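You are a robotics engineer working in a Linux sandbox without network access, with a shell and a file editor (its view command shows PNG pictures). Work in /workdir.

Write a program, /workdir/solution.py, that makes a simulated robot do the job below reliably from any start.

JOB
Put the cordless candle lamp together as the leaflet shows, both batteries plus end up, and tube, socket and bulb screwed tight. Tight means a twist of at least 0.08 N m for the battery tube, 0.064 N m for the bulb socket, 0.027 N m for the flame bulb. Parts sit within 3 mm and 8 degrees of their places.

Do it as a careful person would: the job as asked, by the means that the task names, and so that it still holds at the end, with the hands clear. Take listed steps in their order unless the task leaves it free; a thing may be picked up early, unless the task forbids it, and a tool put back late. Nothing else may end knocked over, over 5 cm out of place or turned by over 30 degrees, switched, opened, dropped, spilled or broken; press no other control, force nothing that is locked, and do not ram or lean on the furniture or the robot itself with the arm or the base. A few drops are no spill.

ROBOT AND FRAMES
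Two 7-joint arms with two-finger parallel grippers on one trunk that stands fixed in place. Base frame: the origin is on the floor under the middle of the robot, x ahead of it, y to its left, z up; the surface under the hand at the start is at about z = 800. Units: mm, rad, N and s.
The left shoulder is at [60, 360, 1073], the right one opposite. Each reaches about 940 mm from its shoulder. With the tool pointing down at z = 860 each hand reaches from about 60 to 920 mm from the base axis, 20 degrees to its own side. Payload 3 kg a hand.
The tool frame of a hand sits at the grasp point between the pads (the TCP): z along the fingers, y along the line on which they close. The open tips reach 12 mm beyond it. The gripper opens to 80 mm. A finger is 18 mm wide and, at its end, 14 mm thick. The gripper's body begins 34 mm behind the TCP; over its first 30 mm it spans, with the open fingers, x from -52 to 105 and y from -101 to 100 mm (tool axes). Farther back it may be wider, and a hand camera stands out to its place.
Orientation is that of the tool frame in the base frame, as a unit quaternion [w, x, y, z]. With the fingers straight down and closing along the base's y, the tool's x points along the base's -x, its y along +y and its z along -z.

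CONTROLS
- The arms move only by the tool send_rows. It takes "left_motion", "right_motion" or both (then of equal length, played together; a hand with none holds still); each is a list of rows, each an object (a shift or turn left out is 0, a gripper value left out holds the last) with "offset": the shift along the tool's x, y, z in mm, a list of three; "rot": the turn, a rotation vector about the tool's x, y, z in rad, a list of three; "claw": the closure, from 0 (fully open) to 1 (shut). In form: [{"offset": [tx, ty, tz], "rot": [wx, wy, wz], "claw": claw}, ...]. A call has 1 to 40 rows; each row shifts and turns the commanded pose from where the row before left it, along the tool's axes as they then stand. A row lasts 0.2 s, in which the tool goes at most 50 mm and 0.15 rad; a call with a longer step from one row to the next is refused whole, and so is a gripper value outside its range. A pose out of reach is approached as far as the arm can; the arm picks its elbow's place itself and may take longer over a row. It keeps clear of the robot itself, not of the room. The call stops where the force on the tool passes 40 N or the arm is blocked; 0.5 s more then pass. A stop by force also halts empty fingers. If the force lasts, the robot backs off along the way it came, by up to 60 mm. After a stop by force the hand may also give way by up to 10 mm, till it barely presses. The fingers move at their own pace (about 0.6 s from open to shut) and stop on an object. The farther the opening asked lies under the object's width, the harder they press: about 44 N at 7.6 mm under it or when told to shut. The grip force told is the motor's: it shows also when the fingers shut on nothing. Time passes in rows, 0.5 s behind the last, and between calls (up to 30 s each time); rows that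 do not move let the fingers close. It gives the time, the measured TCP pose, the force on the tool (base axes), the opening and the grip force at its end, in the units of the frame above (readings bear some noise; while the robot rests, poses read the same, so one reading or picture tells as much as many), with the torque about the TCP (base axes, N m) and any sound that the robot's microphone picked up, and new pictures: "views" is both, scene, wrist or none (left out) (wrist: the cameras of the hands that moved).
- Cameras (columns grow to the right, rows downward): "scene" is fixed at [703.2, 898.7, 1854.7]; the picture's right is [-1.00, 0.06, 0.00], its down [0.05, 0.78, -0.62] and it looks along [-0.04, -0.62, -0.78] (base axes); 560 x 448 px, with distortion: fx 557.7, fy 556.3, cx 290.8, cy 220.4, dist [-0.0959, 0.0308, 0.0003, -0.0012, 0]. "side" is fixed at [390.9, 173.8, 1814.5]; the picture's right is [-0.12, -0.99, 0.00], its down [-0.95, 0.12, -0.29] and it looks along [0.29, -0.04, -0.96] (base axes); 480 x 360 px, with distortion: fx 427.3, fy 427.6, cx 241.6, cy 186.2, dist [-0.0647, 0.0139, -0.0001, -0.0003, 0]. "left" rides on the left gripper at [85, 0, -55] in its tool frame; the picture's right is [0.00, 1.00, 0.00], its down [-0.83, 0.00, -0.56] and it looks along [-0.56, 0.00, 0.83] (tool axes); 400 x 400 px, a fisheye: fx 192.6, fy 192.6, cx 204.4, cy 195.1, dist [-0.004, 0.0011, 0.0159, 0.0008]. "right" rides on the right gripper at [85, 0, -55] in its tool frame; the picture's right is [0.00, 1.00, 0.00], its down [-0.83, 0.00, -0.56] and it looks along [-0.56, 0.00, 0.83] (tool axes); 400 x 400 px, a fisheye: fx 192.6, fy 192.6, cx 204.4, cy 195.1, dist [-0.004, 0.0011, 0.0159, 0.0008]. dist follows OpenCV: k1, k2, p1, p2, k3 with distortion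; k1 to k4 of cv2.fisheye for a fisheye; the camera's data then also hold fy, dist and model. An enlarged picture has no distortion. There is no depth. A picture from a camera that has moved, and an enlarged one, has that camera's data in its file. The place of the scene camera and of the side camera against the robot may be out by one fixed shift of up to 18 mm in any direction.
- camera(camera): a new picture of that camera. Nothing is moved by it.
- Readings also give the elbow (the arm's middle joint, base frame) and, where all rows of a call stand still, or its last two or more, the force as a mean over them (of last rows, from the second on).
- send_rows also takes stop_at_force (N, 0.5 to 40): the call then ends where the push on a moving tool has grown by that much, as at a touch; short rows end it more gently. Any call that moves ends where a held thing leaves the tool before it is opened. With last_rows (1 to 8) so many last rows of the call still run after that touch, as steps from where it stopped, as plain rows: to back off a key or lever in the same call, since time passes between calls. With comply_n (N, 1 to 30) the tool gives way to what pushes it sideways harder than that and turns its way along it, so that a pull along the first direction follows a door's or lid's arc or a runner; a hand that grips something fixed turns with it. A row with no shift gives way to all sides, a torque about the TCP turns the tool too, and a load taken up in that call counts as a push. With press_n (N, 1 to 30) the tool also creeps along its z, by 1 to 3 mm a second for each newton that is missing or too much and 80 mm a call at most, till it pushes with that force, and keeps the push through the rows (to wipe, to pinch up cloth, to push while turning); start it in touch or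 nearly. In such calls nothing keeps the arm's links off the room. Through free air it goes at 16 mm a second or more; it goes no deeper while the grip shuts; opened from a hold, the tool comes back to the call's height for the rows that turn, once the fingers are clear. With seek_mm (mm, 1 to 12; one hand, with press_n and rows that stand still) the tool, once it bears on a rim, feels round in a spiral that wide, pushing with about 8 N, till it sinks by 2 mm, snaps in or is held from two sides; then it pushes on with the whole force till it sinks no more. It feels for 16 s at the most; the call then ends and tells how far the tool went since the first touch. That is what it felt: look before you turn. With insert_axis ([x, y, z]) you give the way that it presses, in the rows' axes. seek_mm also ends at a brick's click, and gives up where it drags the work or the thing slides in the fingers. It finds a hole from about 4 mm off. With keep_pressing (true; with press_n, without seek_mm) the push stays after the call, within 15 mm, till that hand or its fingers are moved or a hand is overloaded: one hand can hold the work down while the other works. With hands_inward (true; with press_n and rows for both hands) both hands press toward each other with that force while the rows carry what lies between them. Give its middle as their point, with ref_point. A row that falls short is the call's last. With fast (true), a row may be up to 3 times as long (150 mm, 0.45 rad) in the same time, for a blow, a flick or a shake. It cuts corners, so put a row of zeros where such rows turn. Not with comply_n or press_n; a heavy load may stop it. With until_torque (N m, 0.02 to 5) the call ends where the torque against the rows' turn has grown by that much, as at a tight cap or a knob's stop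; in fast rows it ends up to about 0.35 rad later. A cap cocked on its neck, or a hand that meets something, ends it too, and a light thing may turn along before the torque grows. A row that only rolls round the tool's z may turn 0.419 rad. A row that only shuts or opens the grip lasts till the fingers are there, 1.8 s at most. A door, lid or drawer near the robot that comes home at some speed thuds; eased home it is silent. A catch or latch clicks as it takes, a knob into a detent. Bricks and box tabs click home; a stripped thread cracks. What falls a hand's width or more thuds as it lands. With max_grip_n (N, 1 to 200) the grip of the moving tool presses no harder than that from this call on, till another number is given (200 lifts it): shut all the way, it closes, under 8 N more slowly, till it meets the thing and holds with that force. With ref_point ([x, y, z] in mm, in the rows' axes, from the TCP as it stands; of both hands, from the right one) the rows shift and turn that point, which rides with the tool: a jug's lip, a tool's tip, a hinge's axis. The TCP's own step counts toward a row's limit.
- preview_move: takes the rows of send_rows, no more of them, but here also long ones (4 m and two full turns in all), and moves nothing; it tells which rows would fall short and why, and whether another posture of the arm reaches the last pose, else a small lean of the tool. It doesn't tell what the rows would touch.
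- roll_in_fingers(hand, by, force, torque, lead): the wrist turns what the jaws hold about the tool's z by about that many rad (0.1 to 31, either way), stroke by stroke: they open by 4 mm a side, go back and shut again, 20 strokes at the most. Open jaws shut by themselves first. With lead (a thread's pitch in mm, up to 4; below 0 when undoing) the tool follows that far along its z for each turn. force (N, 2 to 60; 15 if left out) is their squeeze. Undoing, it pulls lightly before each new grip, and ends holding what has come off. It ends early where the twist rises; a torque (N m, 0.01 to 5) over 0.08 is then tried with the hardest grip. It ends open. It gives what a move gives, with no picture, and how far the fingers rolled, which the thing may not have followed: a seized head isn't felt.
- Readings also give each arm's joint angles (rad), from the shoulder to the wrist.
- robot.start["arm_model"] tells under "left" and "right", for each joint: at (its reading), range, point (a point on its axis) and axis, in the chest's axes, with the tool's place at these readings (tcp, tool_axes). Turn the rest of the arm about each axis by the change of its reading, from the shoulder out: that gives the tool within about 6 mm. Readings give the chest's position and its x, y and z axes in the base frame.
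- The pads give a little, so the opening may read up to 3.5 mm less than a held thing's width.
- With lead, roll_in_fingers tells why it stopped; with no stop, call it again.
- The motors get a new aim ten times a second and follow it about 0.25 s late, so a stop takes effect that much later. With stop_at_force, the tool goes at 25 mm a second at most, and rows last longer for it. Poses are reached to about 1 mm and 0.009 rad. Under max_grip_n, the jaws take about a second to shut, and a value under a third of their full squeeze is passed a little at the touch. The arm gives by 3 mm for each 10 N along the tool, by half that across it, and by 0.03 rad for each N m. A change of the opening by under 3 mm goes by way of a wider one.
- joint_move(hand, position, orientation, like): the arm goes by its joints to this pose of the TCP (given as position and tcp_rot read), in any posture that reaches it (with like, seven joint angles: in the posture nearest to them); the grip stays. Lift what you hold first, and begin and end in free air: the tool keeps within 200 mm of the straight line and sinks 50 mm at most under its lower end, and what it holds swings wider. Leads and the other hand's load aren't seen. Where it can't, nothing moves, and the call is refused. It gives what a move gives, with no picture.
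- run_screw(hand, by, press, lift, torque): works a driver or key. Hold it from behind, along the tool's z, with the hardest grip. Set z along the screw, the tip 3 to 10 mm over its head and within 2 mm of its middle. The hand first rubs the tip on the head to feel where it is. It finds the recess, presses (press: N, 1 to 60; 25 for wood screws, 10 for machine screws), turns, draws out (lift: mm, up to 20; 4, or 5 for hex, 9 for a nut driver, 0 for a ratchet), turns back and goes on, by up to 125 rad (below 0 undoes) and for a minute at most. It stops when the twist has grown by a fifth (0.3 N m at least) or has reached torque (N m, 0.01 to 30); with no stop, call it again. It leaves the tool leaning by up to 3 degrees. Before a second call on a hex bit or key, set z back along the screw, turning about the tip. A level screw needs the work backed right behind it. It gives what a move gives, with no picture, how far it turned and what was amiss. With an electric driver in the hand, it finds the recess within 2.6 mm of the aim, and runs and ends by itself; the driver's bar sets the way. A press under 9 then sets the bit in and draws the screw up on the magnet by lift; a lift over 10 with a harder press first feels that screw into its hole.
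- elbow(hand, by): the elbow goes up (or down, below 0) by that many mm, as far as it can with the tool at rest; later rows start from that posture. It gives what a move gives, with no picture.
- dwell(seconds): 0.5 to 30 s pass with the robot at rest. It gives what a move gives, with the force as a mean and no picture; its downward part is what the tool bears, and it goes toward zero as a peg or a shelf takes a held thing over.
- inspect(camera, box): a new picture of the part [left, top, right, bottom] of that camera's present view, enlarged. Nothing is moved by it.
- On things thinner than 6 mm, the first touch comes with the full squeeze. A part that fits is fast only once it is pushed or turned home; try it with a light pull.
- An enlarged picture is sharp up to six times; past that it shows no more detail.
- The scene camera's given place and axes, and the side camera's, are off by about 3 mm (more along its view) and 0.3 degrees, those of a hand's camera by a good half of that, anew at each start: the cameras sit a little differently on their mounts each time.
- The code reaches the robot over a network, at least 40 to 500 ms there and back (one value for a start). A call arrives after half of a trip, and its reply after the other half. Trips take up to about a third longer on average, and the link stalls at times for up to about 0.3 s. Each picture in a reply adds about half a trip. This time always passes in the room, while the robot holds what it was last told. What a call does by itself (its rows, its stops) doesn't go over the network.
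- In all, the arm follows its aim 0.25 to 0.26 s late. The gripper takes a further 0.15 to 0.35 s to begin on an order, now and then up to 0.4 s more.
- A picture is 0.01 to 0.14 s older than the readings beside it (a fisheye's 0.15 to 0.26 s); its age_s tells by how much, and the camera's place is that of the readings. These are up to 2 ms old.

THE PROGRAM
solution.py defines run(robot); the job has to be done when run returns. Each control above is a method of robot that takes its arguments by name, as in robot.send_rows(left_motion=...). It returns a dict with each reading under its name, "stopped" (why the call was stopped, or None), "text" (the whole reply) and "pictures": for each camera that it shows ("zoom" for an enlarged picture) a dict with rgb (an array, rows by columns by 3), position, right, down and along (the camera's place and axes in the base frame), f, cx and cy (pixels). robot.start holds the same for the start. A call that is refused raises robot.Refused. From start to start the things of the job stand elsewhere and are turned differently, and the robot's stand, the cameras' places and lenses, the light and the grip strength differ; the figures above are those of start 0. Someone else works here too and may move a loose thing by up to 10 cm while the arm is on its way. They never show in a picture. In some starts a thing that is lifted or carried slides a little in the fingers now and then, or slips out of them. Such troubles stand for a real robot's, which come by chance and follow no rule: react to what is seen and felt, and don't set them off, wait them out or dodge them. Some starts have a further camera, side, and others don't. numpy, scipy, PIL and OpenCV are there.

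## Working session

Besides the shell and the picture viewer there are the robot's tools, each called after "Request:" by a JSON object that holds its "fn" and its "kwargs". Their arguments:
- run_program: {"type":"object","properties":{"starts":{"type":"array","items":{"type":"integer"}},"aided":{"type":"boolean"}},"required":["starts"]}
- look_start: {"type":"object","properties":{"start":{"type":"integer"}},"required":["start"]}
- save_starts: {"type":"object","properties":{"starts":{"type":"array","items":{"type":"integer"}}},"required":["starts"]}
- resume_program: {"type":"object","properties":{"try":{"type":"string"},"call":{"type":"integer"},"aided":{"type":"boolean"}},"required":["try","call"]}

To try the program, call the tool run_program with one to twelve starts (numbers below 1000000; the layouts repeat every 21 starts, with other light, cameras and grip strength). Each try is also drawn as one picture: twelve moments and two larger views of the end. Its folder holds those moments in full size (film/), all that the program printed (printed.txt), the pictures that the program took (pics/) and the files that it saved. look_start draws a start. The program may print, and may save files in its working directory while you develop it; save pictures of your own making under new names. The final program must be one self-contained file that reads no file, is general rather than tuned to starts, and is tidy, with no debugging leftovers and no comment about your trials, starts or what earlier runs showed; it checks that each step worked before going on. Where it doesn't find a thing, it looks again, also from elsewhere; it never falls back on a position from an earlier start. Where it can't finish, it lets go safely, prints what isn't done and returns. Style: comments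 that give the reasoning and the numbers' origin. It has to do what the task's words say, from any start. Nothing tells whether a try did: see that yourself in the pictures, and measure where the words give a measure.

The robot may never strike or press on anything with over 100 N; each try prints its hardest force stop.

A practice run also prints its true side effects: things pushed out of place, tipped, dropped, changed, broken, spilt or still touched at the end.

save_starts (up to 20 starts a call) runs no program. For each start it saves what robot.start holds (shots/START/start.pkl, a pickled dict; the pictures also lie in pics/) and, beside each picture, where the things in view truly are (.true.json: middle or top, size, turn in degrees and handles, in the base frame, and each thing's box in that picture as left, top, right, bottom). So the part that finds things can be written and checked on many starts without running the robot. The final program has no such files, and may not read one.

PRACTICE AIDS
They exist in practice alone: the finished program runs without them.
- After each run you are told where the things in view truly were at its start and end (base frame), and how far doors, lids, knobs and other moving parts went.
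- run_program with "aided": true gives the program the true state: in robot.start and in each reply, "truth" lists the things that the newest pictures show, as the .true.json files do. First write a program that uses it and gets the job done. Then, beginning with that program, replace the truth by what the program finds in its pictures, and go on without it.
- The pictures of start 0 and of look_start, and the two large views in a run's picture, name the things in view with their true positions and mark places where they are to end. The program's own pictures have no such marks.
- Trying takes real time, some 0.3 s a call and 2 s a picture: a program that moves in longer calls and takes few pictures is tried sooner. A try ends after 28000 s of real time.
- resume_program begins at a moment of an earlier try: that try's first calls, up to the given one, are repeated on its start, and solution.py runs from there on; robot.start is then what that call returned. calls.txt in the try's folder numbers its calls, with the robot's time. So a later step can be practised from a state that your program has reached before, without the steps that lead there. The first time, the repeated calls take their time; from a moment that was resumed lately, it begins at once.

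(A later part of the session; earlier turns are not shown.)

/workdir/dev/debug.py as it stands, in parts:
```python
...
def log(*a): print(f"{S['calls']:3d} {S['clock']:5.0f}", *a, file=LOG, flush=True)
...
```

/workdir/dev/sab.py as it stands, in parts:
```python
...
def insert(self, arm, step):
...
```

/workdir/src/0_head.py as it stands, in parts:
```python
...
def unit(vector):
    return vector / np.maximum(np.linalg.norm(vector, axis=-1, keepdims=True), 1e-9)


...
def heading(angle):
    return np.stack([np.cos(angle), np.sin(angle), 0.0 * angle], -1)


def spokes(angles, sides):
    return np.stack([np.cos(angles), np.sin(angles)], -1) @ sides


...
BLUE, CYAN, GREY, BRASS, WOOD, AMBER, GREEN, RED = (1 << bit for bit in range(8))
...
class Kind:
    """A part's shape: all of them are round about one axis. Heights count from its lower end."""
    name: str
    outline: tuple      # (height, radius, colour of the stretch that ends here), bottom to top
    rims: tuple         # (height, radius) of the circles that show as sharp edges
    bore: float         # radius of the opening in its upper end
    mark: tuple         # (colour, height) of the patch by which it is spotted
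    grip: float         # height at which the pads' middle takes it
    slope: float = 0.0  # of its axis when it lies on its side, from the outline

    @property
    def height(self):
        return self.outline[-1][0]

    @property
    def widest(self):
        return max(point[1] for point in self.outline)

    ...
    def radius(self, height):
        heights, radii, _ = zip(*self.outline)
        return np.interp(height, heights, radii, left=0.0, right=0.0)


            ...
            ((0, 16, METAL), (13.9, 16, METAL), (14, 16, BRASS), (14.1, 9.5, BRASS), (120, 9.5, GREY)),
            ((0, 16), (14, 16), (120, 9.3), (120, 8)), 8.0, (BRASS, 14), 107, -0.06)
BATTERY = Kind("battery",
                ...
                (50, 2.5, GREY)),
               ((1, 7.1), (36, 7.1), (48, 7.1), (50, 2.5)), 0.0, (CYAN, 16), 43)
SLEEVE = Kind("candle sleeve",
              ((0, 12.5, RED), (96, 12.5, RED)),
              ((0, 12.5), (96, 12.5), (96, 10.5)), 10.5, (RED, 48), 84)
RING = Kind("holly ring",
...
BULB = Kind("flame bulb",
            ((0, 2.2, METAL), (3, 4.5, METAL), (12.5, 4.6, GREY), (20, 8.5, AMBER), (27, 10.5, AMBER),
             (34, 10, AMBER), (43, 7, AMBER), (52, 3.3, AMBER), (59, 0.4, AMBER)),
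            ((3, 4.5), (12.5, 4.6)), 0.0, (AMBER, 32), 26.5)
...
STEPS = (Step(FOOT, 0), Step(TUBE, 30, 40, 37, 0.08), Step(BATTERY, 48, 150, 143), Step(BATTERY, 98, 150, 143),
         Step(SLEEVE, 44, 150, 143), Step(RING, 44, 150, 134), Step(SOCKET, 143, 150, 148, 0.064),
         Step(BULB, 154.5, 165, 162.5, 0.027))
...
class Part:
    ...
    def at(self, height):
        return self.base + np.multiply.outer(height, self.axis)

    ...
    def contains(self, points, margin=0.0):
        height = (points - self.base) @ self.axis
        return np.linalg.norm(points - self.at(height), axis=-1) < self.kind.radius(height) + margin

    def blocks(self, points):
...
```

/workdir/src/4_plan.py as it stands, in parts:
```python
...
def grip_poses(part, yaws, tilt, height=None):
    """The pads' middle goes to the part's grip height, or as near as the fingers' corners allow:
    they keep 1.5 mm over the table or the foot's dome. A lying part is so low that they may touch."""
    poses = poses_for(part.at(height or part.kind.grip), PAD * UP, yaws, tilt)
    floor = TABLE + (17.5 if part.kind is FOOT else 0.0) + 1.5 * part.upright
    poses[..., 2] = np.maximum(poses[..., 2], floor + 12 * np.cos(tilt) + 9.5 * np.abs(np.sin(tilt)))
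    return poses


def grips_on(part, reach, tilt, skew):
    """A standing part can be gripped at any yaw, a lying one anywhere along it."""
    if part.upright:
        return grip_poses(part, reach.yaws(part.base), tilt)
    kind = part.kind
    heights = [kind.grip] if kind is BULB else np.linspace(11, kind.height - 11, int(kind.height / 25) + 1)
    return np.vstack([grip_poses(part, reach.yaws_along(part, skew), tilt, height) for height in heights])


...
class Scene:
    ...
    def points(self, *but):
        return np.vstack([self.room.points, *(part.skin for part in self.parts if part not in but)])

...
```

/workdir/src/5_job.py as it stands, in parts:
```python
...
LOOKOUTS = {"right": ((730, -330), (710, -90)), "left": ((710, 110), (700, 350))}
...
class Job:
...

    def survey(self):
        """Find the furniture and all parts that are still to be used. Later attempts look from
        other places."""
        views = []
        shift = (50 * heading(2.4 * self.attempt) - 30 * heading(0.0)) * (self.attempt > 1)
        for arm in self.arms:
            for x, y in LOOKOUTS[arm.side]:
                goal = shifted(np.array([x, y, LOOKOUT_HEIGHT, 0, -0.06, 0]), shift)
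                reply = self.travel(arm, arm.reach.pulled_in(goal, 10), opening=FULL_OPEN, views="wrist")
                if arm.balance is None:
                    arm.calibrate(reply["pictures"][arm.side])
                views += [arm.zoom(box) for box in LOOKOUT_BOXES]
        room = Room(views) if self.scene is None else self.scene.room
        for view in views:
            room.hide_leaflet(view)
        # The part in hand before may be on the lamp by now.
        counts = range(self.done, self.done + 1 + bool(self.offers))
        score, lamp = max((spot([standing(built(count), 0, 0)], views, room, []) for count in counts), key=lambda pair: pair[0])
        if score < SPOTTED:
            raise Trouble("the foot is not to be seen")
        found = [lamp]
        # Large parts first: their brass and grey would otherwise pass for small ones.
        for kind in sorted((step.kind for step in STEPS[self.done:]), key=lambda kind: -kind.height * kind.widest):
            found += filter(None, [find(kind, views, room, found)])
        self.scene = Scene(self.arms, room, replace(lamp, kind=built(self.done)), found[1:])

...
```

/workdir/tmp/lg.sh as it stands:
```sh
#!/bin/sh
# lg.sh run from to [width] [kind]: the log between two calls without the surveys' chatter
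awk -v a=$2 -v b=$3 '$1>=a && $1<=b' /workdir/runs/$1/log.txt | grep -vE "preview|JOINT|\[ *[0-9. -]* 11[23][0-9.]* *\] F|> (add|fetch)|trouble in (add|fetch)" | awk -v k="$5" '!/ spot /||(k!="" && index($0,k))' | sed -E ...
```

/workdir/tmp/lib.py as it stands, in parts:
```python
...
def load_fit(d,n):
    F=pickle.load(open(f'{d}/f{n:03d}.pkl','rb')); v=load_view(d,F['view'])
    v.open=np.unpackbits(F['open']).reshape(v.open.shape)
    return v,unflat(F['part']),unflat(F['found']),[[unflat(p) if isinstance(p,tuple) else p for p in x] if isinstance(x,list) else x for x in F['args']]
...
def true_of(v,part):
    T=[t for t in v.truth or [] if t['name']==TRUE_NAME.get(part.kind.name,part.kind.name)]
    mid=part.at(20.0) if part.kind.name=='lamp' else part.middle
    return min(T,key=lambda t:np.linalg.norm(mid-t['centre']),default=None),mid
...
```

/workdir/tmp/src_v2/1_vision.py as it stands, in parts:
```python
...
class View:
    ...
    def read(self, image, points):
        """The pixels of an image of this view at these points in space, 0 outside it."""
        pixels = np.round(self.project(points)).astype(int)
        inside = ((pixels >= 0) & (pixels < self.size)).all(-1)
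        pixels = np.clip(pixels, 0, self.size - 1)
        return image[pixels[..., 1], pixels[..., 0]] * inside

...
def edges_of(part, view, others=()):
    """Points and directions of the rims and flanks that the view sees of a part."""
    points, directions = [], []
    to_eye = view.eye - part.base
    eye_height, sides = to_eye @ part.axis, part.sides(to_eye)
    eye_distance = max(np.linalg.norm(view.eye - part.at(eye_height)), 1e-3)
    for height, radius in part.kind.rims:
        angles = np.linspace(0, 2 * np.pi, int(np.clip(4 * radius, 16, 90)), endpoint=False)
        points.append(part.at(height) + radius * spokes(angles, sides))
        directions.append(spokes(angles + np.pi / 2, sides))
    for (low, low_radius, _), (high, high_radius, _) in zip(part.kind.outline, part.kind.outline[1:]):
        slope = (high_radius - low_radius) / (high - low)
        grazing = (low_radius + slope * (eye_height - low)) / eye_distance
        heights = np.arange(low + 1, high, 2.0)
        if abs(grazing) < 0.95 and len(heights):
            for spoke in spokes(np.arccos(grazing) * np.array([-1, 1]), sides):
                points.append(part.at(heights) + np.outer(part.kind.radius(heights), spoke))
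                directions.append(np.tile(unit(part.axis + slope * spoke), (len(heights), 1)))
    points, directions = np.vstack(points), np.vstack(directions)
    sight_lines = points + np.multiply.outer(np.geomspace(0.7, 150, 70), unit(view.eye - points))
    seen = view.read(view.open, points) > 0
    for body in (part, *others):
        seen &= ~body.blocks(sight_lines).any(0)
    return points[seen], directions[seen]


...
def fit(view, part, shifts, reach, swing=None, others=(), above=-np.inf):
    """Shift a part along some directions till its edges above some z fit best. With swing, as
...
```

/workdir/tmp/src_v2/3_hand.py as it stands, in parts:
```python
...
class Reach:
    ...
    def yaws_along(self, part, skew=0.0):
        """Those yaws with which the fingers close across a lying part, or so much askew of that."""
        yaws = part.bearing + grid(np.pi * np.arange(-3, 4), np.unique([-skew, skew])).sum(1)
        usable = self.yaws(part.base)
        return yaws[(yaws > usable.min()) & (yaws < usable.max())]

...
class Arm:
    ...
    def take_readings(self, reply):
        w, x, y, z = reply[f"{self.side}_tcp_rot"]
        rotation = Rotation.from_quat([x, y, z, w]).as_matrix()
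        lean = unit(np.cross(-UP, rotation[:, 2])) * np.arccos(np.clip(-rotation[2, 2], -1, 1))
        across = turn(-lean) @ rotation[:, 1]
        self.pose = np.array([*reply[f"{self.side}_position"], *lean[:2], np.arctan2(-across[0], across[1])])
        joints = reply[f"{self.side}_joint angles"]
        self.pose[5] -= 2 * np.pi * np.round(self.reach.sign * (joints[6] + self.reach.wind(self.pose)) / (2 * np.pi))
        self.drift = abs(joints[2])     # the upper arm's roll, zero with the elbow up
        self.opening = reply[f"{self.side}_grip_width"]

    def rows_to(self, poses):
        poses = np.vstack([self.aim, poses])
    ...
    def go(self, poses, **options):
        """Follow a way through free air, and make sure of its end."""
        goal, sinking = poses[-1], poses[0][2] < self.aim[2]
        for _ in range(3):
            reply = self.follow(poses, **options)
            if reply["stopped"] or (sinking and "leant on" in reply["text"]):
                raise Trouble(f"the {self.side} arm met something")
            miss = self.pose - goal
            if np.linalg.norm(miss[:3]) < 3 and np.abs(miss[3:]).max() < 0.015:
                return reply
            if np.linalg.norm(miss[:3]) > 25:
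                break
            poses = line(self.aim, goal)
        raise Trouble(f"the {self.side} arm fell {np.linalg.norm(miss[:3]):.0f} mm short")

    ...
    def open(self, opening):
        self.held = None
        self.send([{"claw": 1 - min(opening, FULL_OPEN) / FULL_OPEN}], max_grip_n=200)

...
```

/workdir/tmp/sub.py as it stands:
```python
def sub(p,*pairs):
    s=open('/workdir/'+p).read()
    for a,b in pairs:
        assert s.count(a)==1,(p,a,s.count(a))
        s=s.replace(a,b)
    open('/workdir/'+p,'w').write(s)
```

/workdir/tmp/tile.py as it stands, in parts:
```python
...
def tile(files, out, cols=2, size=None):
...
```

```bash
cd /workdir; grep " spot " runs/026_start52/log.txt | awk '$1==55' | cut -c1-150; grep -n "SABOT\|TRUTH" runs/026_start48/log.txt runs/026_start54/log.txt | cut -c1-130; tmp/lg.sh 026_start48 175 225 190 sleeve | grep -A14 "TRUTH"
```

```text
 55   118 spot foot in v11+7 0.89 [712.3  31.3 800. ] [0.0, 0.0, 1.0] err [-0.7  0.3  0. ] tilt 0/0
 55   118 spot battery tube in v11+7 0.20 [659.9 -41.1 800. ] [0.0, 0.0, 1.0] err [-40.1  20.9  47. ] tilt 0/94
 55   118 spot battery tube in v11+7 0.91 [646.7 -31.4 816.8] [0.87, -0.48, -0.06] err [-0.9  1.6  0.2] tilt 93/94
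 55   118 spot candle sleeve in v11+7 0.09 [749.5 -49.6 800. ] [0.0, 0.0, 1.0] err [-17.5  43.4   0. ] tilt 0/0
 55   118 spot candle sleeve in v11+7 0.00
 55   118 spot flame bulb in v11+7 0.64 [ 757.3 -197.6  800. ] [0.0, 0.0, 1.0] err [-0.7  1.4  0.5] tilt 0/0
 55   118 spot flame bulb in v11+7 0.22 [ 748.9 -187.2  810.5] [0.65, -0.76, 0.0] err [ 10.1 -10.5 -18.5] tilt 90/0
 55   118 spot holly ring in v11+7 0.74 [649.6 295.4 800. ] [0.0, 0.0, 1.0] err [-0.4  1.4 -0.7] tilt 0/0
 55   118 spot battery in v11+7 0.89 [ 855.2 -287.7  800. ] [0.0, 0.0, 1.0] err [-1.8  1.3  0. ] tilt 0/0
 55   118 spot battery in v11+7 0.83 [629.2 100.1 800. ] [0.0, 0.0, 1.0] err [-1.8 -0.9  0. ] tilt 0/0
 55   118 spot bulb socket in v11+7 0.85 [600.2 211.6 800. ] [0.0, 0.0, 1.0] err [-0.8  0.6  0. ] tilt 0/0
runs/026_start48/log.txt:43: 44    93 SABOTAGE battery tube
runs/026_start48/log.txt:48: 51   102 TRUTH [('battery tube', [775.0, -82.0, 813.0], 94)]
runs/026_start48/log.txt:179:166   335 SABOTAGE candle sleeve
runs/026_start48/log.txt:184:173   344 TRUTH [('candle sleeve', [893.0, -240.0, 813.0], 90)]
runs/026_start54/log.txt:44: 44   117 SABOTAGE battery tube
runs/026_start54/log.txt:49: 51   128 TRUTH [('battery tube', [775.0, -399.0, 813.0], 94)]
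runs/026_start54/log.txt:178:164   380 SABOTAGE candle sleeve
runs/026_start54/log.txt:183:171   392 TRUTH [('candle sleeve', [617.0, -214.0, 813.0], 90)]
runs/026_start54/log.txt:283:268   628 SABOTAGE bulb socket
runs/026_start54/log.txt:288:275   639 TRUTH [('bulb socket', [622.0, -80.0, 811.0], 0)]
runs/026_start54/log.txt:358:345   799 SABOTAGE flame bulb
runs/026_start54/log.txt:363:352   810 TRUTH [('flame bulb', [815.0, -424.0, 811.0], 90)]
```

```bash
cd /workdir; tmp/lg.sh 026_start48 173 215 200 sleeve; echo; tmp/lg.sh 026_start54 352 420 220 bulb; grep "passed its limit" runs/026_start54/log.txt | cut -c1-100
```

```text
173 344 TRUTH [(candle sleeve, [893.0, -240.0, 813.0], 90)]
173 344 > survey
192 367 spot candle sleeve in v40+7 0.23 [ 878.4 -206.5 800. ] [0.0, 0.0, 1.0] err [-14.6 33.5 35. ] tilt 0/90
192 367 spot candle sleeve in v40+7 0.74 [ 884.7 -194.1 812.5] [0.18, -0.98, 0.0] err [ 0.3 -1.3 -0.5] tilt 90/90
192 367 > pick_up right candle sleeve cost 326 [885.71, -204.49, 815.32, -0.15, -0.32, -0.43] -> (candle sleeve, array([ 807.5, -246.4, 812.5]), array([-0.4, 0.9, 0. ]))
196 387 . r n=20 {views: wrist} [ 887.5 -205.8 989.4] F [ 0.5 -0.5 -1. ] w 79.9 sw -0.11 
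197 389 . r n=9 [ 885.5 -205.6 850.4] F [-0.2 0.2 0.6] w 79.9 sw -0.09 
198 389 #27 v49 fit2s candle sleeve moved [0.3 1.5 0. ] s=0.55 like=0.90/0.93 err [ 0.5 0.2 -0.5] tilt 90/90 local [18.3 11.5 33.6] 109.9
199 391 . r n=4 [ 885.8 -203.3 840.4] F [-1.3 0.1 0.4] w 79.9 sw -0.12 
200 394 . r n=14 {stop_at_force: 4.0} [ 885.3 -204.3 815.2] F [-1.1 0.2 -0.5] w 79.9 sw -0.11 
201 396 . r n=1 {max_grip_n: 30.0} [ 885.7 -204. 815.2] F [-0.2 0.5 0. ] w 0.0 sw -0.09 
202 397 . r n=1 {max_grip_n: 200} [ 885.7 -204.1 815.2] F [-1.2 -0.5 0.2] w 44.6 sw -0.09 
202 397 ! trouble in pick_up the fingers shut to 0 mm on the candle sleeve
202 397 > survey

352 810 TRUTH [(flame bulb, [815.0, -424.0, 811.0], 90)]
352 810 > survey
370 839 spot flame bulb in v82+7 0.28 [ 807.4 -417.6 800. ] [0.0, 0.0, 1.0] err [-7.6 6.4 18.5] tilt 0/90
370 839 spot flame bulb in v82+7 0.74 [ 825.8 -396.4 810.5] [-0.32, -0.95, 0.0] err [ 1.3 -0.3 -0.5] tilt 90/90
370 839 > pick_up right flame bulb cost 56 [816.96, -422.47, 814.53, 0.33, -0.11, 1.24] -> None
374 856 . r n=19 {views: wrist} [ 817.4 -422.6 1053.7] F [-0.9 0.3 0.2] w 40.7 sw 0.01 
375 859 . r n=10 [ 816.9 -420.1 847.8] F [ 0.3 0.6 -0.5] w 40.7 sw -0.03 
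376 859 #48 v91 fit2s flame bulb moved [0.1 2.2 0. ] s=0.45 like=0.50/1.00 err [ 0.2 2.3 -0.5] tilt 90/90 local [-13.1 -0.5 44.7] -70.1
377 861 . r n=4 [ 817.6 -419.3 837.1] F [-0.1 -0.1 -0.6] w 40.7 sw -0.01 
378 865 . r n=13 {stop_at_force: 4.0} [ 817. -419.9 814.6] F [0. 0.6 0.3] w 40.7 sw -0.02 ["stopped in row 13 (right hand): the force on the tool changed by as much as was asked; the commanded pose now lies on the rows l
379 867 . r n=1 {max_grip_n: 30.0} [ 817.1 -419.7 814.7] F [-0.4 0.8 -0.9] w 19.6 sw -0.02 
379 867 > insert right flame bulb
381 876 . r n=39 [ 638.1 70.4 1006.5] F [ 0.9 0.8 -1.1] w 19.6 sw 0.05 
382 878 . r n=2 [ 638.1 70.3 1006.8] F [-1. -0.1 -0.1] w 19.6 sw 0.05 
383 878 #49 v92 fit1 flame bulb moved [0. 0. 0.] s=0.00 like=0.68/0.89 err [-0.2 -0.4 -2.3] tilt 0/1 local [-23.9 -0. 13.2] -70.0
383 878 #50 v92 fit1s flame bulb moved [0. 0. 0.] s=0.00 like=0.68/0.89 err [-0.2 -0.4 -2.3] tilt 0/1 local [-23.9 -0. 13.2] -70.0
383 878 ! trouble in insert the flame bulb is not to be made out in the fingers
383 878 > insert right flame bulb
385 882 . r n=14 [ 640.2 66.9 1007.2] F [-0.3 0. -0.3] w 19.6 sw 0.04 
386 882 #51 v93 fit1 flame bulb moved [0. 0. 0.] s=0.00 like=0.68/0.89 err [ 0.2 0.5 -1.6] tilt 0/1 local [-23.9 0. 13.2] -70.0
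386 882 #52 v93 fit1s flame bulb moved [0. 0. 0.] s=0.00 like=0.68/0.89 err [ 0.2 0.5 -1.6] tilt 0/1 local [-23.9 0. 13.2] -70.0
386 882 ! trouble in insert the flame bulb is not to be made out in the fingers
386 882 > put_aside right
386 882 > set_down right flame bulb
388 893 . r n=39 [668.6 -75.4 855.2] F [-0.7 -0.7 -0.1] w 19.6 sw 0.01 
389 895 . r n=3 [668.5 -74.6 845.8] F [ 0.5 -0.4 0.8] w 19.6 sw 0.01 
390 896 . r n=4 [669.3 -75.5 829.7] F [ 0.1 -0.1 -0.4] w 19.6 sw 0.00 
391 901 . r n=25 {stop_at_force: 4.0} [669.3 -75.3 814.6] F [0.1 0.7 0.3] w 19.6 sw 0.01 ["stopped in row 19 (right hand): the force on the tool changed by as much as was asked; the commanded pose now lies on the rows li
392 903 . r n=1 {max_grip_n: 200} [669.3 -75.3 814.5] F [ 0.5 0.4 -0.1] w 40.9 sw 0.01 
393 905 . r n=6 [669.8 -74.8 847.1] F [0.1 0.5 0.4] w 40.9 sw 0.01 
394 905 #53 v94 fit2s flame bulb moved [-1.6 -0.3 0. ] s=0.51 like=0.76/1.00 err [0.4 0.7 0.5] tilt 90/90 local [-11. 0.7 42.9] -70.1
394 905 > survey
413 935 spot flame bulb in v95+7 0.26 [667.5 -71. 800. ] [0.0, 0.0, 1.0] err [ 2.5 6. 19.5] tilt 0/90
413 935 spot flame bulb in v95+7 0.78 [692.3 -62.6 810.5] [-0.89, -0.46, 0.0] err [1.1 0.8 0.5] tilt 90/90
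413 935 > pick_up right flame bulb cost 56 [667.85, -75.32, 814.53, 0.16, -0.31, 0.48] -> None
417 956 . r n=18 {views: wrist} [ 669.2 -76.4 1054.1] F [ 0.1 -0.1 0.2] w 40.6 sw -0.09 
418 959 . r n=10 [668. -75. 847.8] F [ 0.4 0.9 -0.4] w 40.6 sw -0.11 
419 959 #54 v104 fit2s flame bulb moved [-0.3 -1.2 0. ] s=0.50 like=0.76/1.00 err [0.3 0.5 0.5] tilt 90/90 local [-12. -0.7 44.3] -70.2
420 962 . r n=4 [668.5 -76.4 837.6] F [ 0.2 -0.7 -0.8] w 40.6 sw -0.11 
421   965   . r n=13 {'stop_at_force': 4.0} [667.4 -76.8 814.4] F [0.3 0.3 0. ] Tz -0.05 w 40.6 j 0.
```

```bash
cd /workdir; grep "passed its limit" runs/026_start54/log.txt | cut -c1-400; grep -A3 "^421" runs/026_start54/log.txt | cut -c1-110; python - <<'EOF'
import sys; sys.path.insert(0,'tmp')
from sub import sub
sub('src/1_vision.py',
("""    for (low, low_radius, _), (high, high_radius, _) in zip(part.kind.outline, part.kind.outline[1:]):
        slope = (high_radius - low_radius) / (high - low)
        grazing = (low_radius + slope * (eye_height - low)) / eye_distance
        heights = np.arange(low + 1, high, 2.0)
        if abs(grazing) < 0.95 and len(heights):
            for spoke in spokes(np.arccos(grazing) * np.array([-1, 1]), sides):
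                points.append(part.at(heights) + np.outer(part.kind.radius(heights), spoke))
                directions.append(np.tile(unit(part.axis + slope * spoke), (len(heights), 1)))
""","""    # The line of sight grazes each stretch at some angle round the axis. Between the stretches the
    # contour runs round the part, which is all there is of it when the bulb is seen end on.
    levels, radii, _ = np.transpose(part.kind.outline)
    slopes = np.diff(radii) / np.diff(levels)
    grazing = np.arccos(np.clip((radii[1:] + slopes * (eye_height - levels[1:])) / eye_distance, -1, 1))
    for n, side in itertools.product(range(len(slopes)), (-1, 1)):
        heights, spoke = np.arange(levels[n] + 1, levels[n + 1], 2.0), spokes(side * grazing[n], sides)
        if np.sin(grazing[n]) > 0.3:
            points.append(part.at(heights) + np.outer(part.kind.radius(heights), spoke))
            directions.append(np.tile(unit(part.axis + slopes[n] * spoke), (len(heights), 1)))
        if n and part.kind is BULB:
            angles = side * np.arange(*np.sort(grazing[n - 1:n + 1]), 1.5 / radii[n])[1:]
            points.append(part.at(levels[n]) + radii[n] * spokes(angles, sides))
            directions.append(spokes(angles + np.pi / 2, sides))
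"""))
sub('src/0_head.py',
("""        return np.linalg.norm(points - self.at(height), axis=-1) < self.kind.radius(height) + margin
""","""        radius = self.kind.radius(height)
        return (radius > 0) & (np.linalg.norm(points - self.at(height), axis=-1) < radius + margin)
"""),
("""    slope: float = 0.0  # of its axis when it lies on its side, from the outline
""","""    leeway: float = 0.0     # they can take it this much lower when it lies on its side
    slope: float = 0.0      # of its axis when it does, from the outline
"""),
("(BRASS, 14), 107, -0.06)","(BRASS, 14), 107, 80, -0.06)"),
("(CYAN, 16), 43)","(CYAN, 16), 43, 34)"),
("(RED, 48), 84)","(RED, 48), 84, 72)"))
sub('src/4_plan.py',
("""    \"\"\"A standing part can be gripped at any yaw, a lying one anywhere along it.\"\"\"
""","""    \"\"\"A standing part can be gripped at any yaw, a lying one at several places along it. Askew, the
    pads' edges must not pass its ends.\"\"\"
"""),
("""    heights = [kind.grip] if kind is BULB else np.linspace(11, kind.height - 11, int(kind.height / 25) + 1)
    return np.vstack([grip_poses(part, reach.yaws_along(part, skew), tilt, height) for height in heights])
""","""    margin = 6 + (9 + kind.width / 2) * np.tan(skew)
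    heights = np.linspace(kind.grip, kind.grip - kind.leeway, 1 + 2 * int(np.ceil(kind.leeway / 45)))
    heights = heights[(heights > margin) & (heights < kind.height - margin)]
    yaws = reach.yaws_along(part, skew)
    return np.reshape([grip_poses(part, yaws, tilt, height) for height in heights], (-1, 6))
"""))
EOF
cat > tmp/t_refit.py <<'EOF'
exec(open('/workdir/tmp/lib.py').read())
import re
for d in sorted(glob.glob('/workdir/runs/'+sys.argv[1])):
    for l in open(d+'/log.txt'):
        m=re.search(r'#(\d+) v\d+ (fit\w+) (.*?) moved',l)
        if m and re.search(sys.argv[2],m[2]+' '+m[3]):
            v,part,found,args=load_fit(d,int(m[1])); 
            if len(args)>2 and args[2] and not isinstance(args[2],tuple): args[2]=tuple(args[2])
            new,s=fit(v,part,*args); t,mid=true_of(v,new); old=found.middle-t['centre']
            print(d[-7:],m[1],m[2],re.search(r's=\S+',l)[0],f'-> {s:.2f}',old,'->',mid-t['centre'],f'tilt {np.degrees(np.arccos(min(1,new.axis[2]))):.0f}/{t["tilt"]}',l.split()[-1])
EOF
OMP_NUM_THREADS=1 python tmp/t_refit.py '02[456]*' 'flame' | cut -c1-120 | awk 'NR<=200' > tmp/o.txt; grep -c . tmp/o.txt; grep -E "start54|start42|start46" tmp/o.txt | head -32
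```

```text
421   965   . r n=13 {'stop_at_force': 4.0} [667.4 -76.8 814.4] F [0.3 0.3 0. ] Tz -0.05 w 40.6 j 0.28 0.66 0.13 1.97 -0.31 0.18 0.22 sw -0.11 ['stopped in row 12 (right hand): the force on the tool passed its limit at 40 N (the readings are from after the stop); the commanded pose is now the measured one']
421   965   . r n=13 {'stop_at_force': 4.0} [667.4 -76.8 814.4] F [0.3 0.3 0. ] Tz -0.05 w 40.6 j 0.28 0.66 0.
422   967   . r n=1 {'max_grip_n': 30.0} [667.4 -76.9 814.4] F [ 0.1  1.  -0.4] Tz -0.03 w 19.4 j 0.28 0.66 0.
422   967 > insert right flame bulb
424   976   . r n=39  [ 637.2   68.3 1025.9] F [-0.3 -1.5 -0.8] Tz -0.03 w 19.4 j 0.67 0.51 0.22 1.73 -1.55 1.
59
start42 43 fit2 s=0.48 -> 0.52 [ 0.2 -0.5  0.5] -> [ 0.  -1.   0.5] tilt 0/0 0.2
start42 44 fit2 s=0.51 -> 0.54 [0.1 0.4 0.5] -> [-0.1 -0.1  0.5] tilt 0/0 0.1
start42 45 fit1 s=0.56 -> 0.57 [-0.5 -0.5 -0.3] -> [-0.5 -0.5 -0.2] tilt 0/0 0.0
start42 46 fit1s s=0.56 -> 0.58 [-0.5 -0.5 -0.2] -> [-0.5 -0.5 -0.2] tilt 0/0 -0.1
start42 49 fit1 s=0.61 -> 0.56 [ 1.1  0.3 -0.5] -> [ 1.1  0.3 -0.5] tilt 0/0 -0.2
start46 41 fit2 s=0.41 -> 0.45 [-0.3  0.1  0.5] -> [-0.1  0.1  0.5] tilt 0/0 -10.1
start46 42 fit2 s=0.51 -> 0.54 [-0.5 -0.   0.5] -> [-0.5 -0.1  0.5] tilt 0/0 -0.1
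start46 43 fit1 s=0.53 -> 0.53 [ 0.1 -0.1  0.8] -> [ 0.1 -0.1  0.8] tilt 0/0 0.0
start46 44 fit1s s=0.53 -> 0.53 [ 0.2 -0.1  0.8] -> [ 0.1 -0.1  0.8] tilt 0/0 0.2
start46 47 fit1 s=0.57 -> 0.55 [-0.7  0.2 -0.7] -> [-0.7  0.2 -0.7] tilt 0/0 -0.2
start54 47 fit2 s=0.46 -> 0.50 [-0.8 -0.5  0.5] -> [-0.7 -0.4  0.5] tilt 0/0 0.0
start54 48 fit2s s=0.45 -> 0.49 [ 0.2  2.3 -0.5] -> [ 0.4  1.9 -0.5] tilt 90/90 -70.1
start54 49 fit1 s=0.00 -> 0.50 [-0.2 -0.4 -2.3] -> [-0.2 -0.4  0.8] tilt 0/1 -70.0
start54 50 fit1s s=0.00 -> 0.52 [-0.2 -0.4 -2.3] -> [-0.1 -0.5  0.7] tilt 1/1 -70.0
start54 51 fit1 s=0.00 -> 0.49 [ 0.2  0.5 -1.6] -> [0.2 0.5 1.3] tilt 0/1 -70.0
start54 52 fit1s s=0.00 -> 0.51 [ 0.2  0.5 -1.6] -> [0.2 0.5 0.9] tilt 1/1 -70.0
start54 53 fit2s s=0.51 -> 0.53 [0.4 0.7 0.5] -> [0.7 0.7 0.5] tilt 90/90 -70.1
start54 54 fit2s s=0.50 -> 0.53 [0.3 0.5 0.5] -> [0.8 0.7 0.5] tilt 90/90 -70.2
start54 55 fit1 s=0.00 -> 0.52 [ 0.3  0.1 -0.2] -> [0.3 0.1 0.8] tilt 0/0 -70.2
start54 56 fit1s s=0.00 -> 0.52 [ 0.3  0.1 -0.2] -> [0.3 0.1 0.8] tilt 0/0 -70.2
start54 57 fit1 s=0.00 -> 0.52 [ 0.3 -0.6  0.1] -> [ 0.3 -0.6  1.3] tilt 0/0 -70.2
start54 58 fit1s s=0.00 -> 0.53 [ 0.3 -0.6  0.1] -> [ 0.3 -0.6  1.5] tilt 0/0 -70.2
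start54 59 fit2s s=0.49 -> 0.54 [1.3 0.7 0.5] -> [1.3 0.4 0.5] tilt 90/90 -70.2
start54 60 fit2s s=0.47 -> 0.51 [1.1 0.6 0.5] -> [1.1 0.5 0.5] tilt 90/90 -70.1
start54 61 fit1 s=0.00 -> 0.52 [ 0.6  0.3 -0.9] -> [0.6 0.3 0.6] tilt 0/1 -70.1
start54 62 fit1s s=0.00 -> 0.52 [ 0.6  0.3 -0.9] -> [0.6 0.3 0.7] tilt 0/1 -70.1
start54 63 fit1 s=0.00 -> 0.53 [ 0.3  0.2 -1.3] -> [0.3 0.2 0.3] tilt 0/1 -70.1
start54 64 fit1s s=0.00 -> 0.53 [ 0.3  0.2 -1.3] -> [0.2 0.2 0.6] tilt 0/1 -70.1
start54 65 fit2s s=0.49 -> 0.52 [0.7 0.9 0.5] -> [1.  0.9 0.5] tilt 90/90 -70.1
start54 66 fit2s s=0.51 -> 0.54 [1.6 1.5 0.5] -> [1.6 1.4 0.5] tilt 90/90 -70.2
start54 67 fit1 s=0.00 -> 0.52 [ 0.5 -0.7 -1.2] -> [ 0.5 -0.7  0.5] tilt 0/0 -69.8
start54 68 fit1s s=0.00 -> 0.51 [ 0.5 -0.7 -1.2] -> [ 0.5 -0.7  0.3] tilt 1/0 -69.8
```

```bash
cd /workdir; tmp/lg.sh 026_start54 20 36 120 | grep " \. "; grep -h " \. [lr] n=" runs/02[3-6]*/log.txt | grep -v "stop_at\|press_n\|max_grip" | sed -E 's/.* F \[([^]]*)\].*/\1/' | awk '{f=sqrt($1^2+$2^2+$3^2); h[int(f)]++} END{for(k in h) print k, h[k]}' | sort -n | tr '\n' ';'
```

```text
 24 74 . r n=19 {views: wrist} [ 834.5 -155.2 990.4] F [0.9 0.2 0. ] w 53.8 sw -0.03 
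 25 77 . r n=9 [ 835.7 -157.4 867. ] F [ 0.5 -0.6 0.5] w 53.8 sw -0.02 
 27 79 . r n=4 [ 835.1 -158.6 856.2] F [ 0.9 -0.7 0.4] w 53.8 sw -0.02 
 28 81 . r n=6 {stop_at_force: 4.0} [ 834.9 -158.2 834.2] F [-0.4 1.1 0.4] w 53.8 sw -0.02 
 29 83 . r n=1 {max_grip_n: 30.0} [ 834.9 -158.3 834.2] F [ 0.2 0.1 -0.4] w 33.5 sw -0.02 
 31 92 . r n=36 [622. 73. 864.1] F [ 0. 0.1 -3.9] w 33.5 sw -0.05 
 33 95 . r n=5 [621.9 74.1 838.4] F [ 0. 0.1 -4. ] w 33.5 sw -0.06 
 34 97 . r n=14 {stop_at_force: 4.0} [622.6 73.7 834.2] F [-0.1 -0.9 -3.3] w 33.5 sw -0.06 ["stopped in row 7 (right han
 35 99 . r n=1 {max_grip_n: 200} [623.3 73.1 834.4] F [ 0.1 -0.1 0.1] w 53.5 sw -0.07 
 36 101 . r n=6 [622.4 72.4 868.3] F [ 0.4 0.3 -0.7] w 53.5 sw -0.06 
0 1114;1 495;2 2;3 3;4 10;9 1;18 1;25 1;29 1;
```

```bash
cd /workdir; python - <<'EOF'
import sys; sys.path.insert(0,'tmp')
from sub import sub
sub('src/4_plan.py',
("""    they keep 1.5 mm over the table or the foot's dome. A lying part is so low that they may touch.\"\"\"
""","""    they keep 1.2 mm over the table or the foot's dome.\"\"\"
"""),
("+ 1.5 * part.upright","+ 1.2"))
sub('src/3_hand.py',
("""        self.opening = reply[f"{self.side}_grip_width"]
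""","""        self.opening = reply[f"{self.side}_grip_width"]
        self.force = np.linalg.norm(reply[f"{self.side}_force"])
"""),
("""        \"\"\"Follow a way through free air, and make sure of its end.\"\"\"
""","""        \"\"\"Follow a way through free air, and make sure of its end. The heaviest part weighs 4 N.\"\"\"
"""),
("""            if reply["stopped"] or (sinking and""","""            if reply["stopped"] or self.force > 8 or (sinking and"""))
s=open('src/5_job.py').read()
a=s.index("    def survey(self)"); b=s.index("        for arm in self.arms:\n            for x, y in LOOKOUTS")
s=s[:a]+'''    def survey(self):
        """Find the furniture and all parts that are still to be used. One that is overlooked could be
        run into, so look up to twice more, from other places; so do later attempts."""
        first = 3 * max(self.attempt - 1, 0)
        for count in range(first, first + 3):
            self.look_round((50 * heading(2.4 * count) - 30 * heading(0.0)) * (count > 0))
            if len(self.scene.loose) + bool(self.offers) >= len(STEPS) - self.done:
                return

    def look_round(self, shift):
        views = []
'''+s[b:]
open('src/5_job.py','w').write(s)
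EOF
./mksab.sh "(1,4,7)"
```

```text
(no output)
```

Request:
{"fn": "run_program", "kwargs": {"starts": [52,54,57,58], "aided": true}}

```text
start 52: the program ran to its end; ended at 1558 s after 687 calls; force stops 0; side effects: none; picture: runs/027_start52/film.png
truly, at the start (base frame, mm): weighted lamp foot middle [713.0, 31.0, 820.0], turned -15.0 degrees; battery middle [631.0, 101.0, 825.0], turned -78.0 degrees; battery middle [857.0, -289.0, 825.0], turned 78.0 degrees; candle sleeve middle [767.0, -93.0, 848.0], turned -59.0 degrees; holly ring middle [650.0, 294.0, 808.0], turned -20.0 degrees; battery tube middle [611.0, -65.0, 860.0], turned 76.0 degrees; bulb socket middle [601.0, 211.0, 811.0], turned 114.0 degrees; flame bulb middle [758.0, -199.0, 829.0], turned -30.0 degrees; drilled parts block middle [680.0, -200.0, 810.0], turned -90.0 degrees; leaflet middle [830.0, 329.0, 933.0], turned -92.0 degrees
truly, at the end (base frame, mm): weighted lamp foot middle [723.0, 32.0, 820.0], turned -11.0 degrees; battery middle [723.0, 31.0, 873.0], turned -83.0 degrees; battery middle [723.0, 32.0, 923.0], turned -171.0 degrees; candle sleeve middle [723.0, 31.0, 892.0], turned 167.0 degrees; holly ring middle [723.0, 31.0, 852.0], turned -59.0 degrees; battery tube middle [723.0, 32.0, 890.0], turned -45.0 degrees; bulb socket middle [723.0, 32.0, 954.0], turned 101.0 degrees; flame bulb middle [732.0, -180.0, 811.0], turned -156.0 degrees
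truly, parts that move: right wrapping sideboard door turns from 0 (shut) to 108 (open) degrees: 0 at the start, 0 to 0 on the way, 0 at the end; top wrapping sideboard drawer slides from 0 (shut) to 308 (open) mm: 0 at the start, 0 to 0 on the way, 0 at the end; middle wrapping sideboard drawer slides from 0 (shut) to 308 (open) mm: 0 at the start, 0 to 0 on the way, 0 at the end
Step 2, attempt 1: dropped on purpose.
Step 2, attempt 2: the battery tube is not where it was.
Step 2, attempt 3: the fingers met something on the way down to the battery tube.
Step 2, attempt 4: the battery tube does not go on.
Step 5, attempt 1: no candle sleeve is to be seen.
Step 5, attempt 2: dropped on purpose.
Step 5, attempt 3: the candle sleeve is not where it was.
Step 8, attempt 1: dropped on purpose.
Step 8, attempt 2: there is no way to bring the flame bulb to the lamp.
Step 8, attempt 3: there is no way to bring the flame bulb to the lamp.
Step 8, attempt 4: there is no way to bring the flame bulb to the lamp.
Step 8, attempt 5: there is no way to bring the flame bulb to the lamp.
Step 8, attempt 6: there is no way to bring the flame bulb to the lamp.
Step 8, attempt 7: there is no way to bring the flame bulb to the lamp.
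Step 8, attempt 8: there is no way to bring the flame bulb to the lamp.
Step 8, attempt 9: there is no way to bring the flame bulb to the lamp.
Not done: flame bulb.
robot time 1558 s, calls 687, real 1232 s

start 54: the program ran to its end; ended at 990 s after 461 calls; force stops 0; side effects: none; picture: runs/027_start54/film.png
truly, at the start (base frame, mm): weighted lamp foot middle [835.0, -158.0, 820.0], turned 31.0 degrees; battery middle [871.0, -306.0, 825.0], turned 73.0 degrees; battery middle [668.0, -87.0, 825.0], turned -111.0 degrees; candle sleeve middle [659.0, -173.0, 848.0], turned 111.0 degrees; holly ring middle [624.0, 235.0, 808.0], turned -113.0 degrees; battery tube middle [791.0, -319.0, 860.0], turned 143.0 degrees; bulb socket middle [625.0, -80.0, 811.0], turned -124.0 degrees; flame bulb middle [828.0, -386.0, 829.0], turned -48.0 degrees; leaflet middle [827.0, 142.0, 933.0], turned -90.0 degrees; drilled parts block middle [680.0, -350.0, 810.0], turned -90.0 degrees; tissue box middle [729.0, 551.0, 836.0], turned -72.0 degrees
truly, at the end (base frame, mm): weighted lamp foot middle [623.0, 75.0, 820.0], turned 52.0 degrees; battery middle [623.0, 75.0, 923.0], turned 157.0 degrees; battery middle [622.0, 75.0, 873.0], turned -47.0 degrees; candle sleeve middle [623.0, 75.0, 892.0], turned -135.0 degrees; holly ring middle [622.0, 75.0, 852.0], turned -118.0 degrees; battery tube middle [623.0, 75.0, 890.0], turned -65.0 degrees; bulb socket middle [623.0, 75.0, 954.0], turned -100.0 degrees; flame bulb middle [743.0, -384.0, 811.0], turned 168.0 degrees; drilled parts block middle [680.0, -350.0, 810.0], turned -90.0 degrees; tissue box middle [729.0, 551.0, 836.0], turned -72.0 degrees
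truly, parts that move: top wrapping sideboard drawer slides from 0 (shut) to 308 (open) mm: 0 at the start, 0 to 0 on the way, 0 at the end; right wrapping sideboard door turns from 0 (shut) to 108 (open) degrees: 0 at the start, 0 to 0 on the way, 0 at the end; middle wrapping sideboard drawer slides from 0 (shut) to 308 (open) mm: 0 at the start, 0 to 0 on the way, 0 at the end
Step 2, attempt 1: dropped on purpose.
Step 5, attempt 1: dropped on purpose.
Step 8, attempt 1: dropped on purpose.
Step 8, attempt 2: there is no way to bring the flame bulb to the lamp.
Step 8, attempt 3: there is no way to bring the flame bulb to the lamp.
Step 8, attempt 4: there is no way to bring the flame bulb to the lamp.
Step 8, attempt 5: there is no way to bring the flame bulb to the lamp.
Step 8, attempt 6: there is no way to bring the flame bulb to the lamp.
Step 8, attempt 7: there is no way to bring the flame bulb to the lamp.
Step 8, attempt 8: there is no way to bring the flame bulb to the lamp.
Step 8, attempt 9: there is no way to bring the flame bulb to the lamp.
Not done: flame bulb.
robot time 990 s, calls 461, real 751 s

start 57: the program ran to its end; ended at 1288 s after 827 calls; force stops 0; side effects: lamp bulb on the floor; picture: runs/027_start57/film.png
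truly, at the start (base frame, mm): weighted lamp foot middle [625.0, -90.0, 820.0], turned -174.0 degrees; battery middle [801.0, -314.0, 825.0], turned 17.0 degrees; battery middle [716.0, -61.0, 825.0], turned -36.0 degrees; candle sleeve middle [752.0, -337.0, 848.0], turned -174.0 degrees; holly ring middle [594.0, 164.0, 808.0], turned -160.0 degrees; battery tube middle [743.0, -198.0, 860.0], turned 55.0 degrees; bulb socket middle [668.0, 27.0, 811.0], turned -65.0 degrees; flame bulb middle [816.0, -457.0, 829.0], turned -58.0 degrees; drilled parts block middle [680.0, -350.0, 810.0], turned -90.0 degrees; leaflet middle [829.0, 180.0, 933.0], turned -90.0 degrees
truly, at the end (base frame, mm): weighted lamp foot middle [626.0, -90.0, 820.0], turned -174.0 degrees; battery middle [626.0, -90.0, 873.0], turned 39.0 degrees; battery middle [626.0, -90.0, 923.0], turned -6.0 degrees; candle sleeve middle [626.0, -90.0, 892.0], turned -135.0 degrees; holly ring middle [627.0, -89.0, 852.0], turned -180.0 degrees; battery tube middle [626.0, -90.0, 890.0], turned 107.0 degrees; bulb socket middle [626.0, -90.0, 954.0], turned -30.0 degrees; flame bulb middle [-234.0, -966.0, 11.0], turned -171.0 degrees; drilled parts block middle [680.0, -350.0, 810.0], turned -90.0 degrees; tissue box middle [729.0, 551.0, 836.0], turned -72.0 degrees
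truly, parts that move: right wrapping sideboard door turns from 0 (shut) to 108 (open) degrees: 0 at the start, 0 to 0 on the way, 0 at the end; top wrapping sideboard drawer slides from 0 (shut) to 308 (open) mm: 0 at the start, 0 to 0 on the way, 0 at the end; middle wrapping sideboard drawer slides from 0 (shut) to 308 (open) mm: 0 at the start, 0 to 0 on the way, 0 at the end
Step 2, attempt 1: dropped on purpose.
Step 5, attempt 1: dropped on purpose.
Step 5, attempt 2: the lamp is not where it was.
Step 5, attempt 3: the candle sleeve cannot be set on the lamp as it is held.
Step 8, attempt 1: dropped on purpose.
Step 8, attempt 2: no flame bulb is to be seen.
Step 8, attempt 3: no flame bulb is to be seen.
Step 8, attempt 4: no flame bulb is to be seen.
Step 8, attempt 5: no flame bulb is to be seen.
Step 8, attempt 6: no flame bulb is to be seen.
Step 8, attempt 7: no flame bulb is to be seen.
Step 8, attempt 8: no flame bulb is to be seen.
Step 8, attempt 9: no flame bulb is to be seen.
Not done: flame bulb.
robot time 1288 s, calls 827, real 1075 s

start 58: the program ran to its end; ended at 1517 s after 916 calls; force stops 0; side effects: lamp bulb on the floor; picture: runs/027_start58/film.png
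truly, at the start (base frame, mm): weighted lamp foot middle [608.0, 233.0, 820.0], turned 85.0 degrees; battery middle [632.0, -37.0, 825.0], turned -114.0 degrees; battery middle [830.0, -215.0, 825.0], turned 172.0 degrees; candle sleeve middle [809.0, -154.0, 848.0], turned -84.0 degrees; holly ring middle [614.0, 374.0, 808.0], turned 92.0 degrees; battery tube middle [602.0, -186.0, 860.0], turned -50.0 degrees; bulb socket middle [625.0, 28.0, 811.0], turned -50.0 degrees; flame bulb middle [567.0, -98.0, 829.0], turned 85.0 degrees; drilled parts block middle [680.0, -200.0, 810.0], turned -90.0 degrees; leaflet middle [785.0, 257.0, 933.0], turned -91.0 degrees
truly, at the end (base frame, mm): weighted lamp foot middle [620.0, 135.0, 820.0], turned 115.0 degrees; battery middle [620.0, 135.0, 873.0], turned -95.0 degrees; battery middle [620.0, 134.0, 923.0], turned -64.0 degrees; candle sleeve middle [620.0, 134.0, 892.0], turned -157.0 degrees; holly ring middle [620.0, 135.0, 852.0], turned 50.0 degrees; battery tube middle [620.0, 135.0, 890.0], turned 64.0 degrees; bulb socket middle [620.0, 135.0, 954.0], turned -8.0 degrees; flame bulb middle [527.0, 264.0, 11.0], turned -18.0 degrees
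truly, parts that move: top wrapping sideboard drawer slides from 0 (shut) to 308 (open) mm: 0 at the start, 0 to 0 on the way, 0 at the end; right wrapping sideboard door turns from 0 (shut) to 108 (open) degrees: 0 at the start, 0 to 0 on the way, 0 at the end; middle wrapping sideboard drawer slides from 0 (shut) to 308 (open) mm: 0 at the start, 0 to 0 on the way, 0 at the end
Step 2, attempt 1: dropped on purpose.
Step 2, attempt 2: the battery tube is not where it was.
Step 5, attempt 1: dropped on purpose.
Step 8, attempt 1: no flame bulb is to be seen.
Step 8, attempt 2: no flame bulb is to be seen.
Step 8, attempt 3: no flame bulb is to be seen.
Step 8, attempt 4: no flame bulb is to be seen.
Step 8, attempt 5: no flame bulb is to be seen.
Step 8, attempt 6: no flame bulb is to be seen.
Step 8, attempt 7: no flame bulb is to be seen.
Step 8, attempt 8: no flame bulb is to be seen.
Step 8, attempt 9: no flame bulb is to be seen.
Not done: flame bulb.
robot time 1517 s, calls 916, real 1257 s
```

```bash
cd /workdir; for d in runs/01[5-9]* runs/02*; do [ -f $d/log.txt ] && awk -v d=${d#runs/} '/> (pick_up|pick|fetch|place_foot)/{k=$0} /left the tool/{match($0,/\[[^]]*\]/); p=substr($0,RSTART,RLENGTH); match($0,/row [0-9]+/); r=substr($0,RSTART,RLENGTH); n=split(k,a," "); print d, $1, $2, a[5],a[6],a[7], p, r; c++} END{if(!c) printf "%s; ", substr(d,1,3) "/" substr(d,10)}' $d/log.txt; done; echo; tmp/lg.sh 027_start58 1 400 150 | grep -E "TRUTH|SABOT|heard|trouble"; grep "spot flame" runs/027_start58/log.txt | cut -c1-130 | head -8
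```

```text
016/0; 016/10; 016/2; 016/5; 017_start0 155 313 candle sleeve  [ 652.6 -123.7  887.9] row 1
017/2; 017/5; 018/10; 018/15; 018/2; 018/5; 018/7; 018/9; 019/2; 019_start7 106 254 battery   [ 708.8 -245.8 1006.8] row 8
020/63; 020/64; 020/66; 020_start67 31 69 battery tube  [ 850.1 -251.6 1047. ] row 8
020_start67 133 248 candle sleeve  [ 646.2 -127.1 1054.6] row 9
020_start69 150 317 bulb socket  [598.9 271.9 813.6] row 1
020/71; 020_start74 31 74 battery tube  [ 867.5  -44.4 1039.6] row 8
020_start75 118 247 candle sleeve  [ 658.6 -172.8 1047.2] row 8
020/76; 020/77; 020/80; 020_start81 70 156 battery   [ 574.3 -310.  1014.4] row 9
022_start66 31 75 right foot cost [ 859.4 -318.7  999.1] row 8
023/71; 024/42; 024/44; 024/46; 024/47; 025/44; 025/48; 025/49; 025/51; 026/48; 026/52; 026/54; 026/56; 027/52; 027/54; 027/57; 027/58; 
 42 89 SABOTAGE battery tube
 49 98 TRUTH [(battery tube, [574.0, -93.0, 813.0], 94)]
116 210 ! trouble in pick_up the battery tube is not where it was
271 516 SABOTAGE candle sleeve
278 526 TRUTH [(candle sleeve, [794.0, -144.0, 813.0], 90)]
 20    24 spot flame bulb in v1+7 0.70 [566.8 -98.  800. ] [0.0, 0.0, 1.0] err [-0.2 -0.   0.5] tilt 0/0
 71   128 spot flame bulb in v15+7 0.00
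 71   128 spot flame bulb in v15+7 0.00
 92   158 spot flame bulb in v23+7 0.03 [623.8  26.6 800. ] [0.0, 0.0, 1.0] err [  96.8 -237.4  818.5] tilt 0/90
 92   158 spot flame bulb in v23+7 0.04 [623.8  51.  810.5] [0.19, -0.98, 0.0] err [ 102.4 -242.   799.5] tilt 90/90
112   190 spot flame bulb in v31+7 0.05 [625.3  26.7 800. ] [0.0, 0.0, 1.0] err [  98.3 -237.3  818.5] tilt 0/90
112   190 spot flame bulb in v31+7 0.06 [639.4   7.5 810.5] [-0.56, 0.83, 0.0] err [  95.9 -232.   799.5] tilt 90/90
136   241 spot flame bulb in v41+7 0.04 [624.8  30.7 800. ] [0.0, 0.0, 1.0] err [  97.8 -233.3  818.5] tilt 0/90
```

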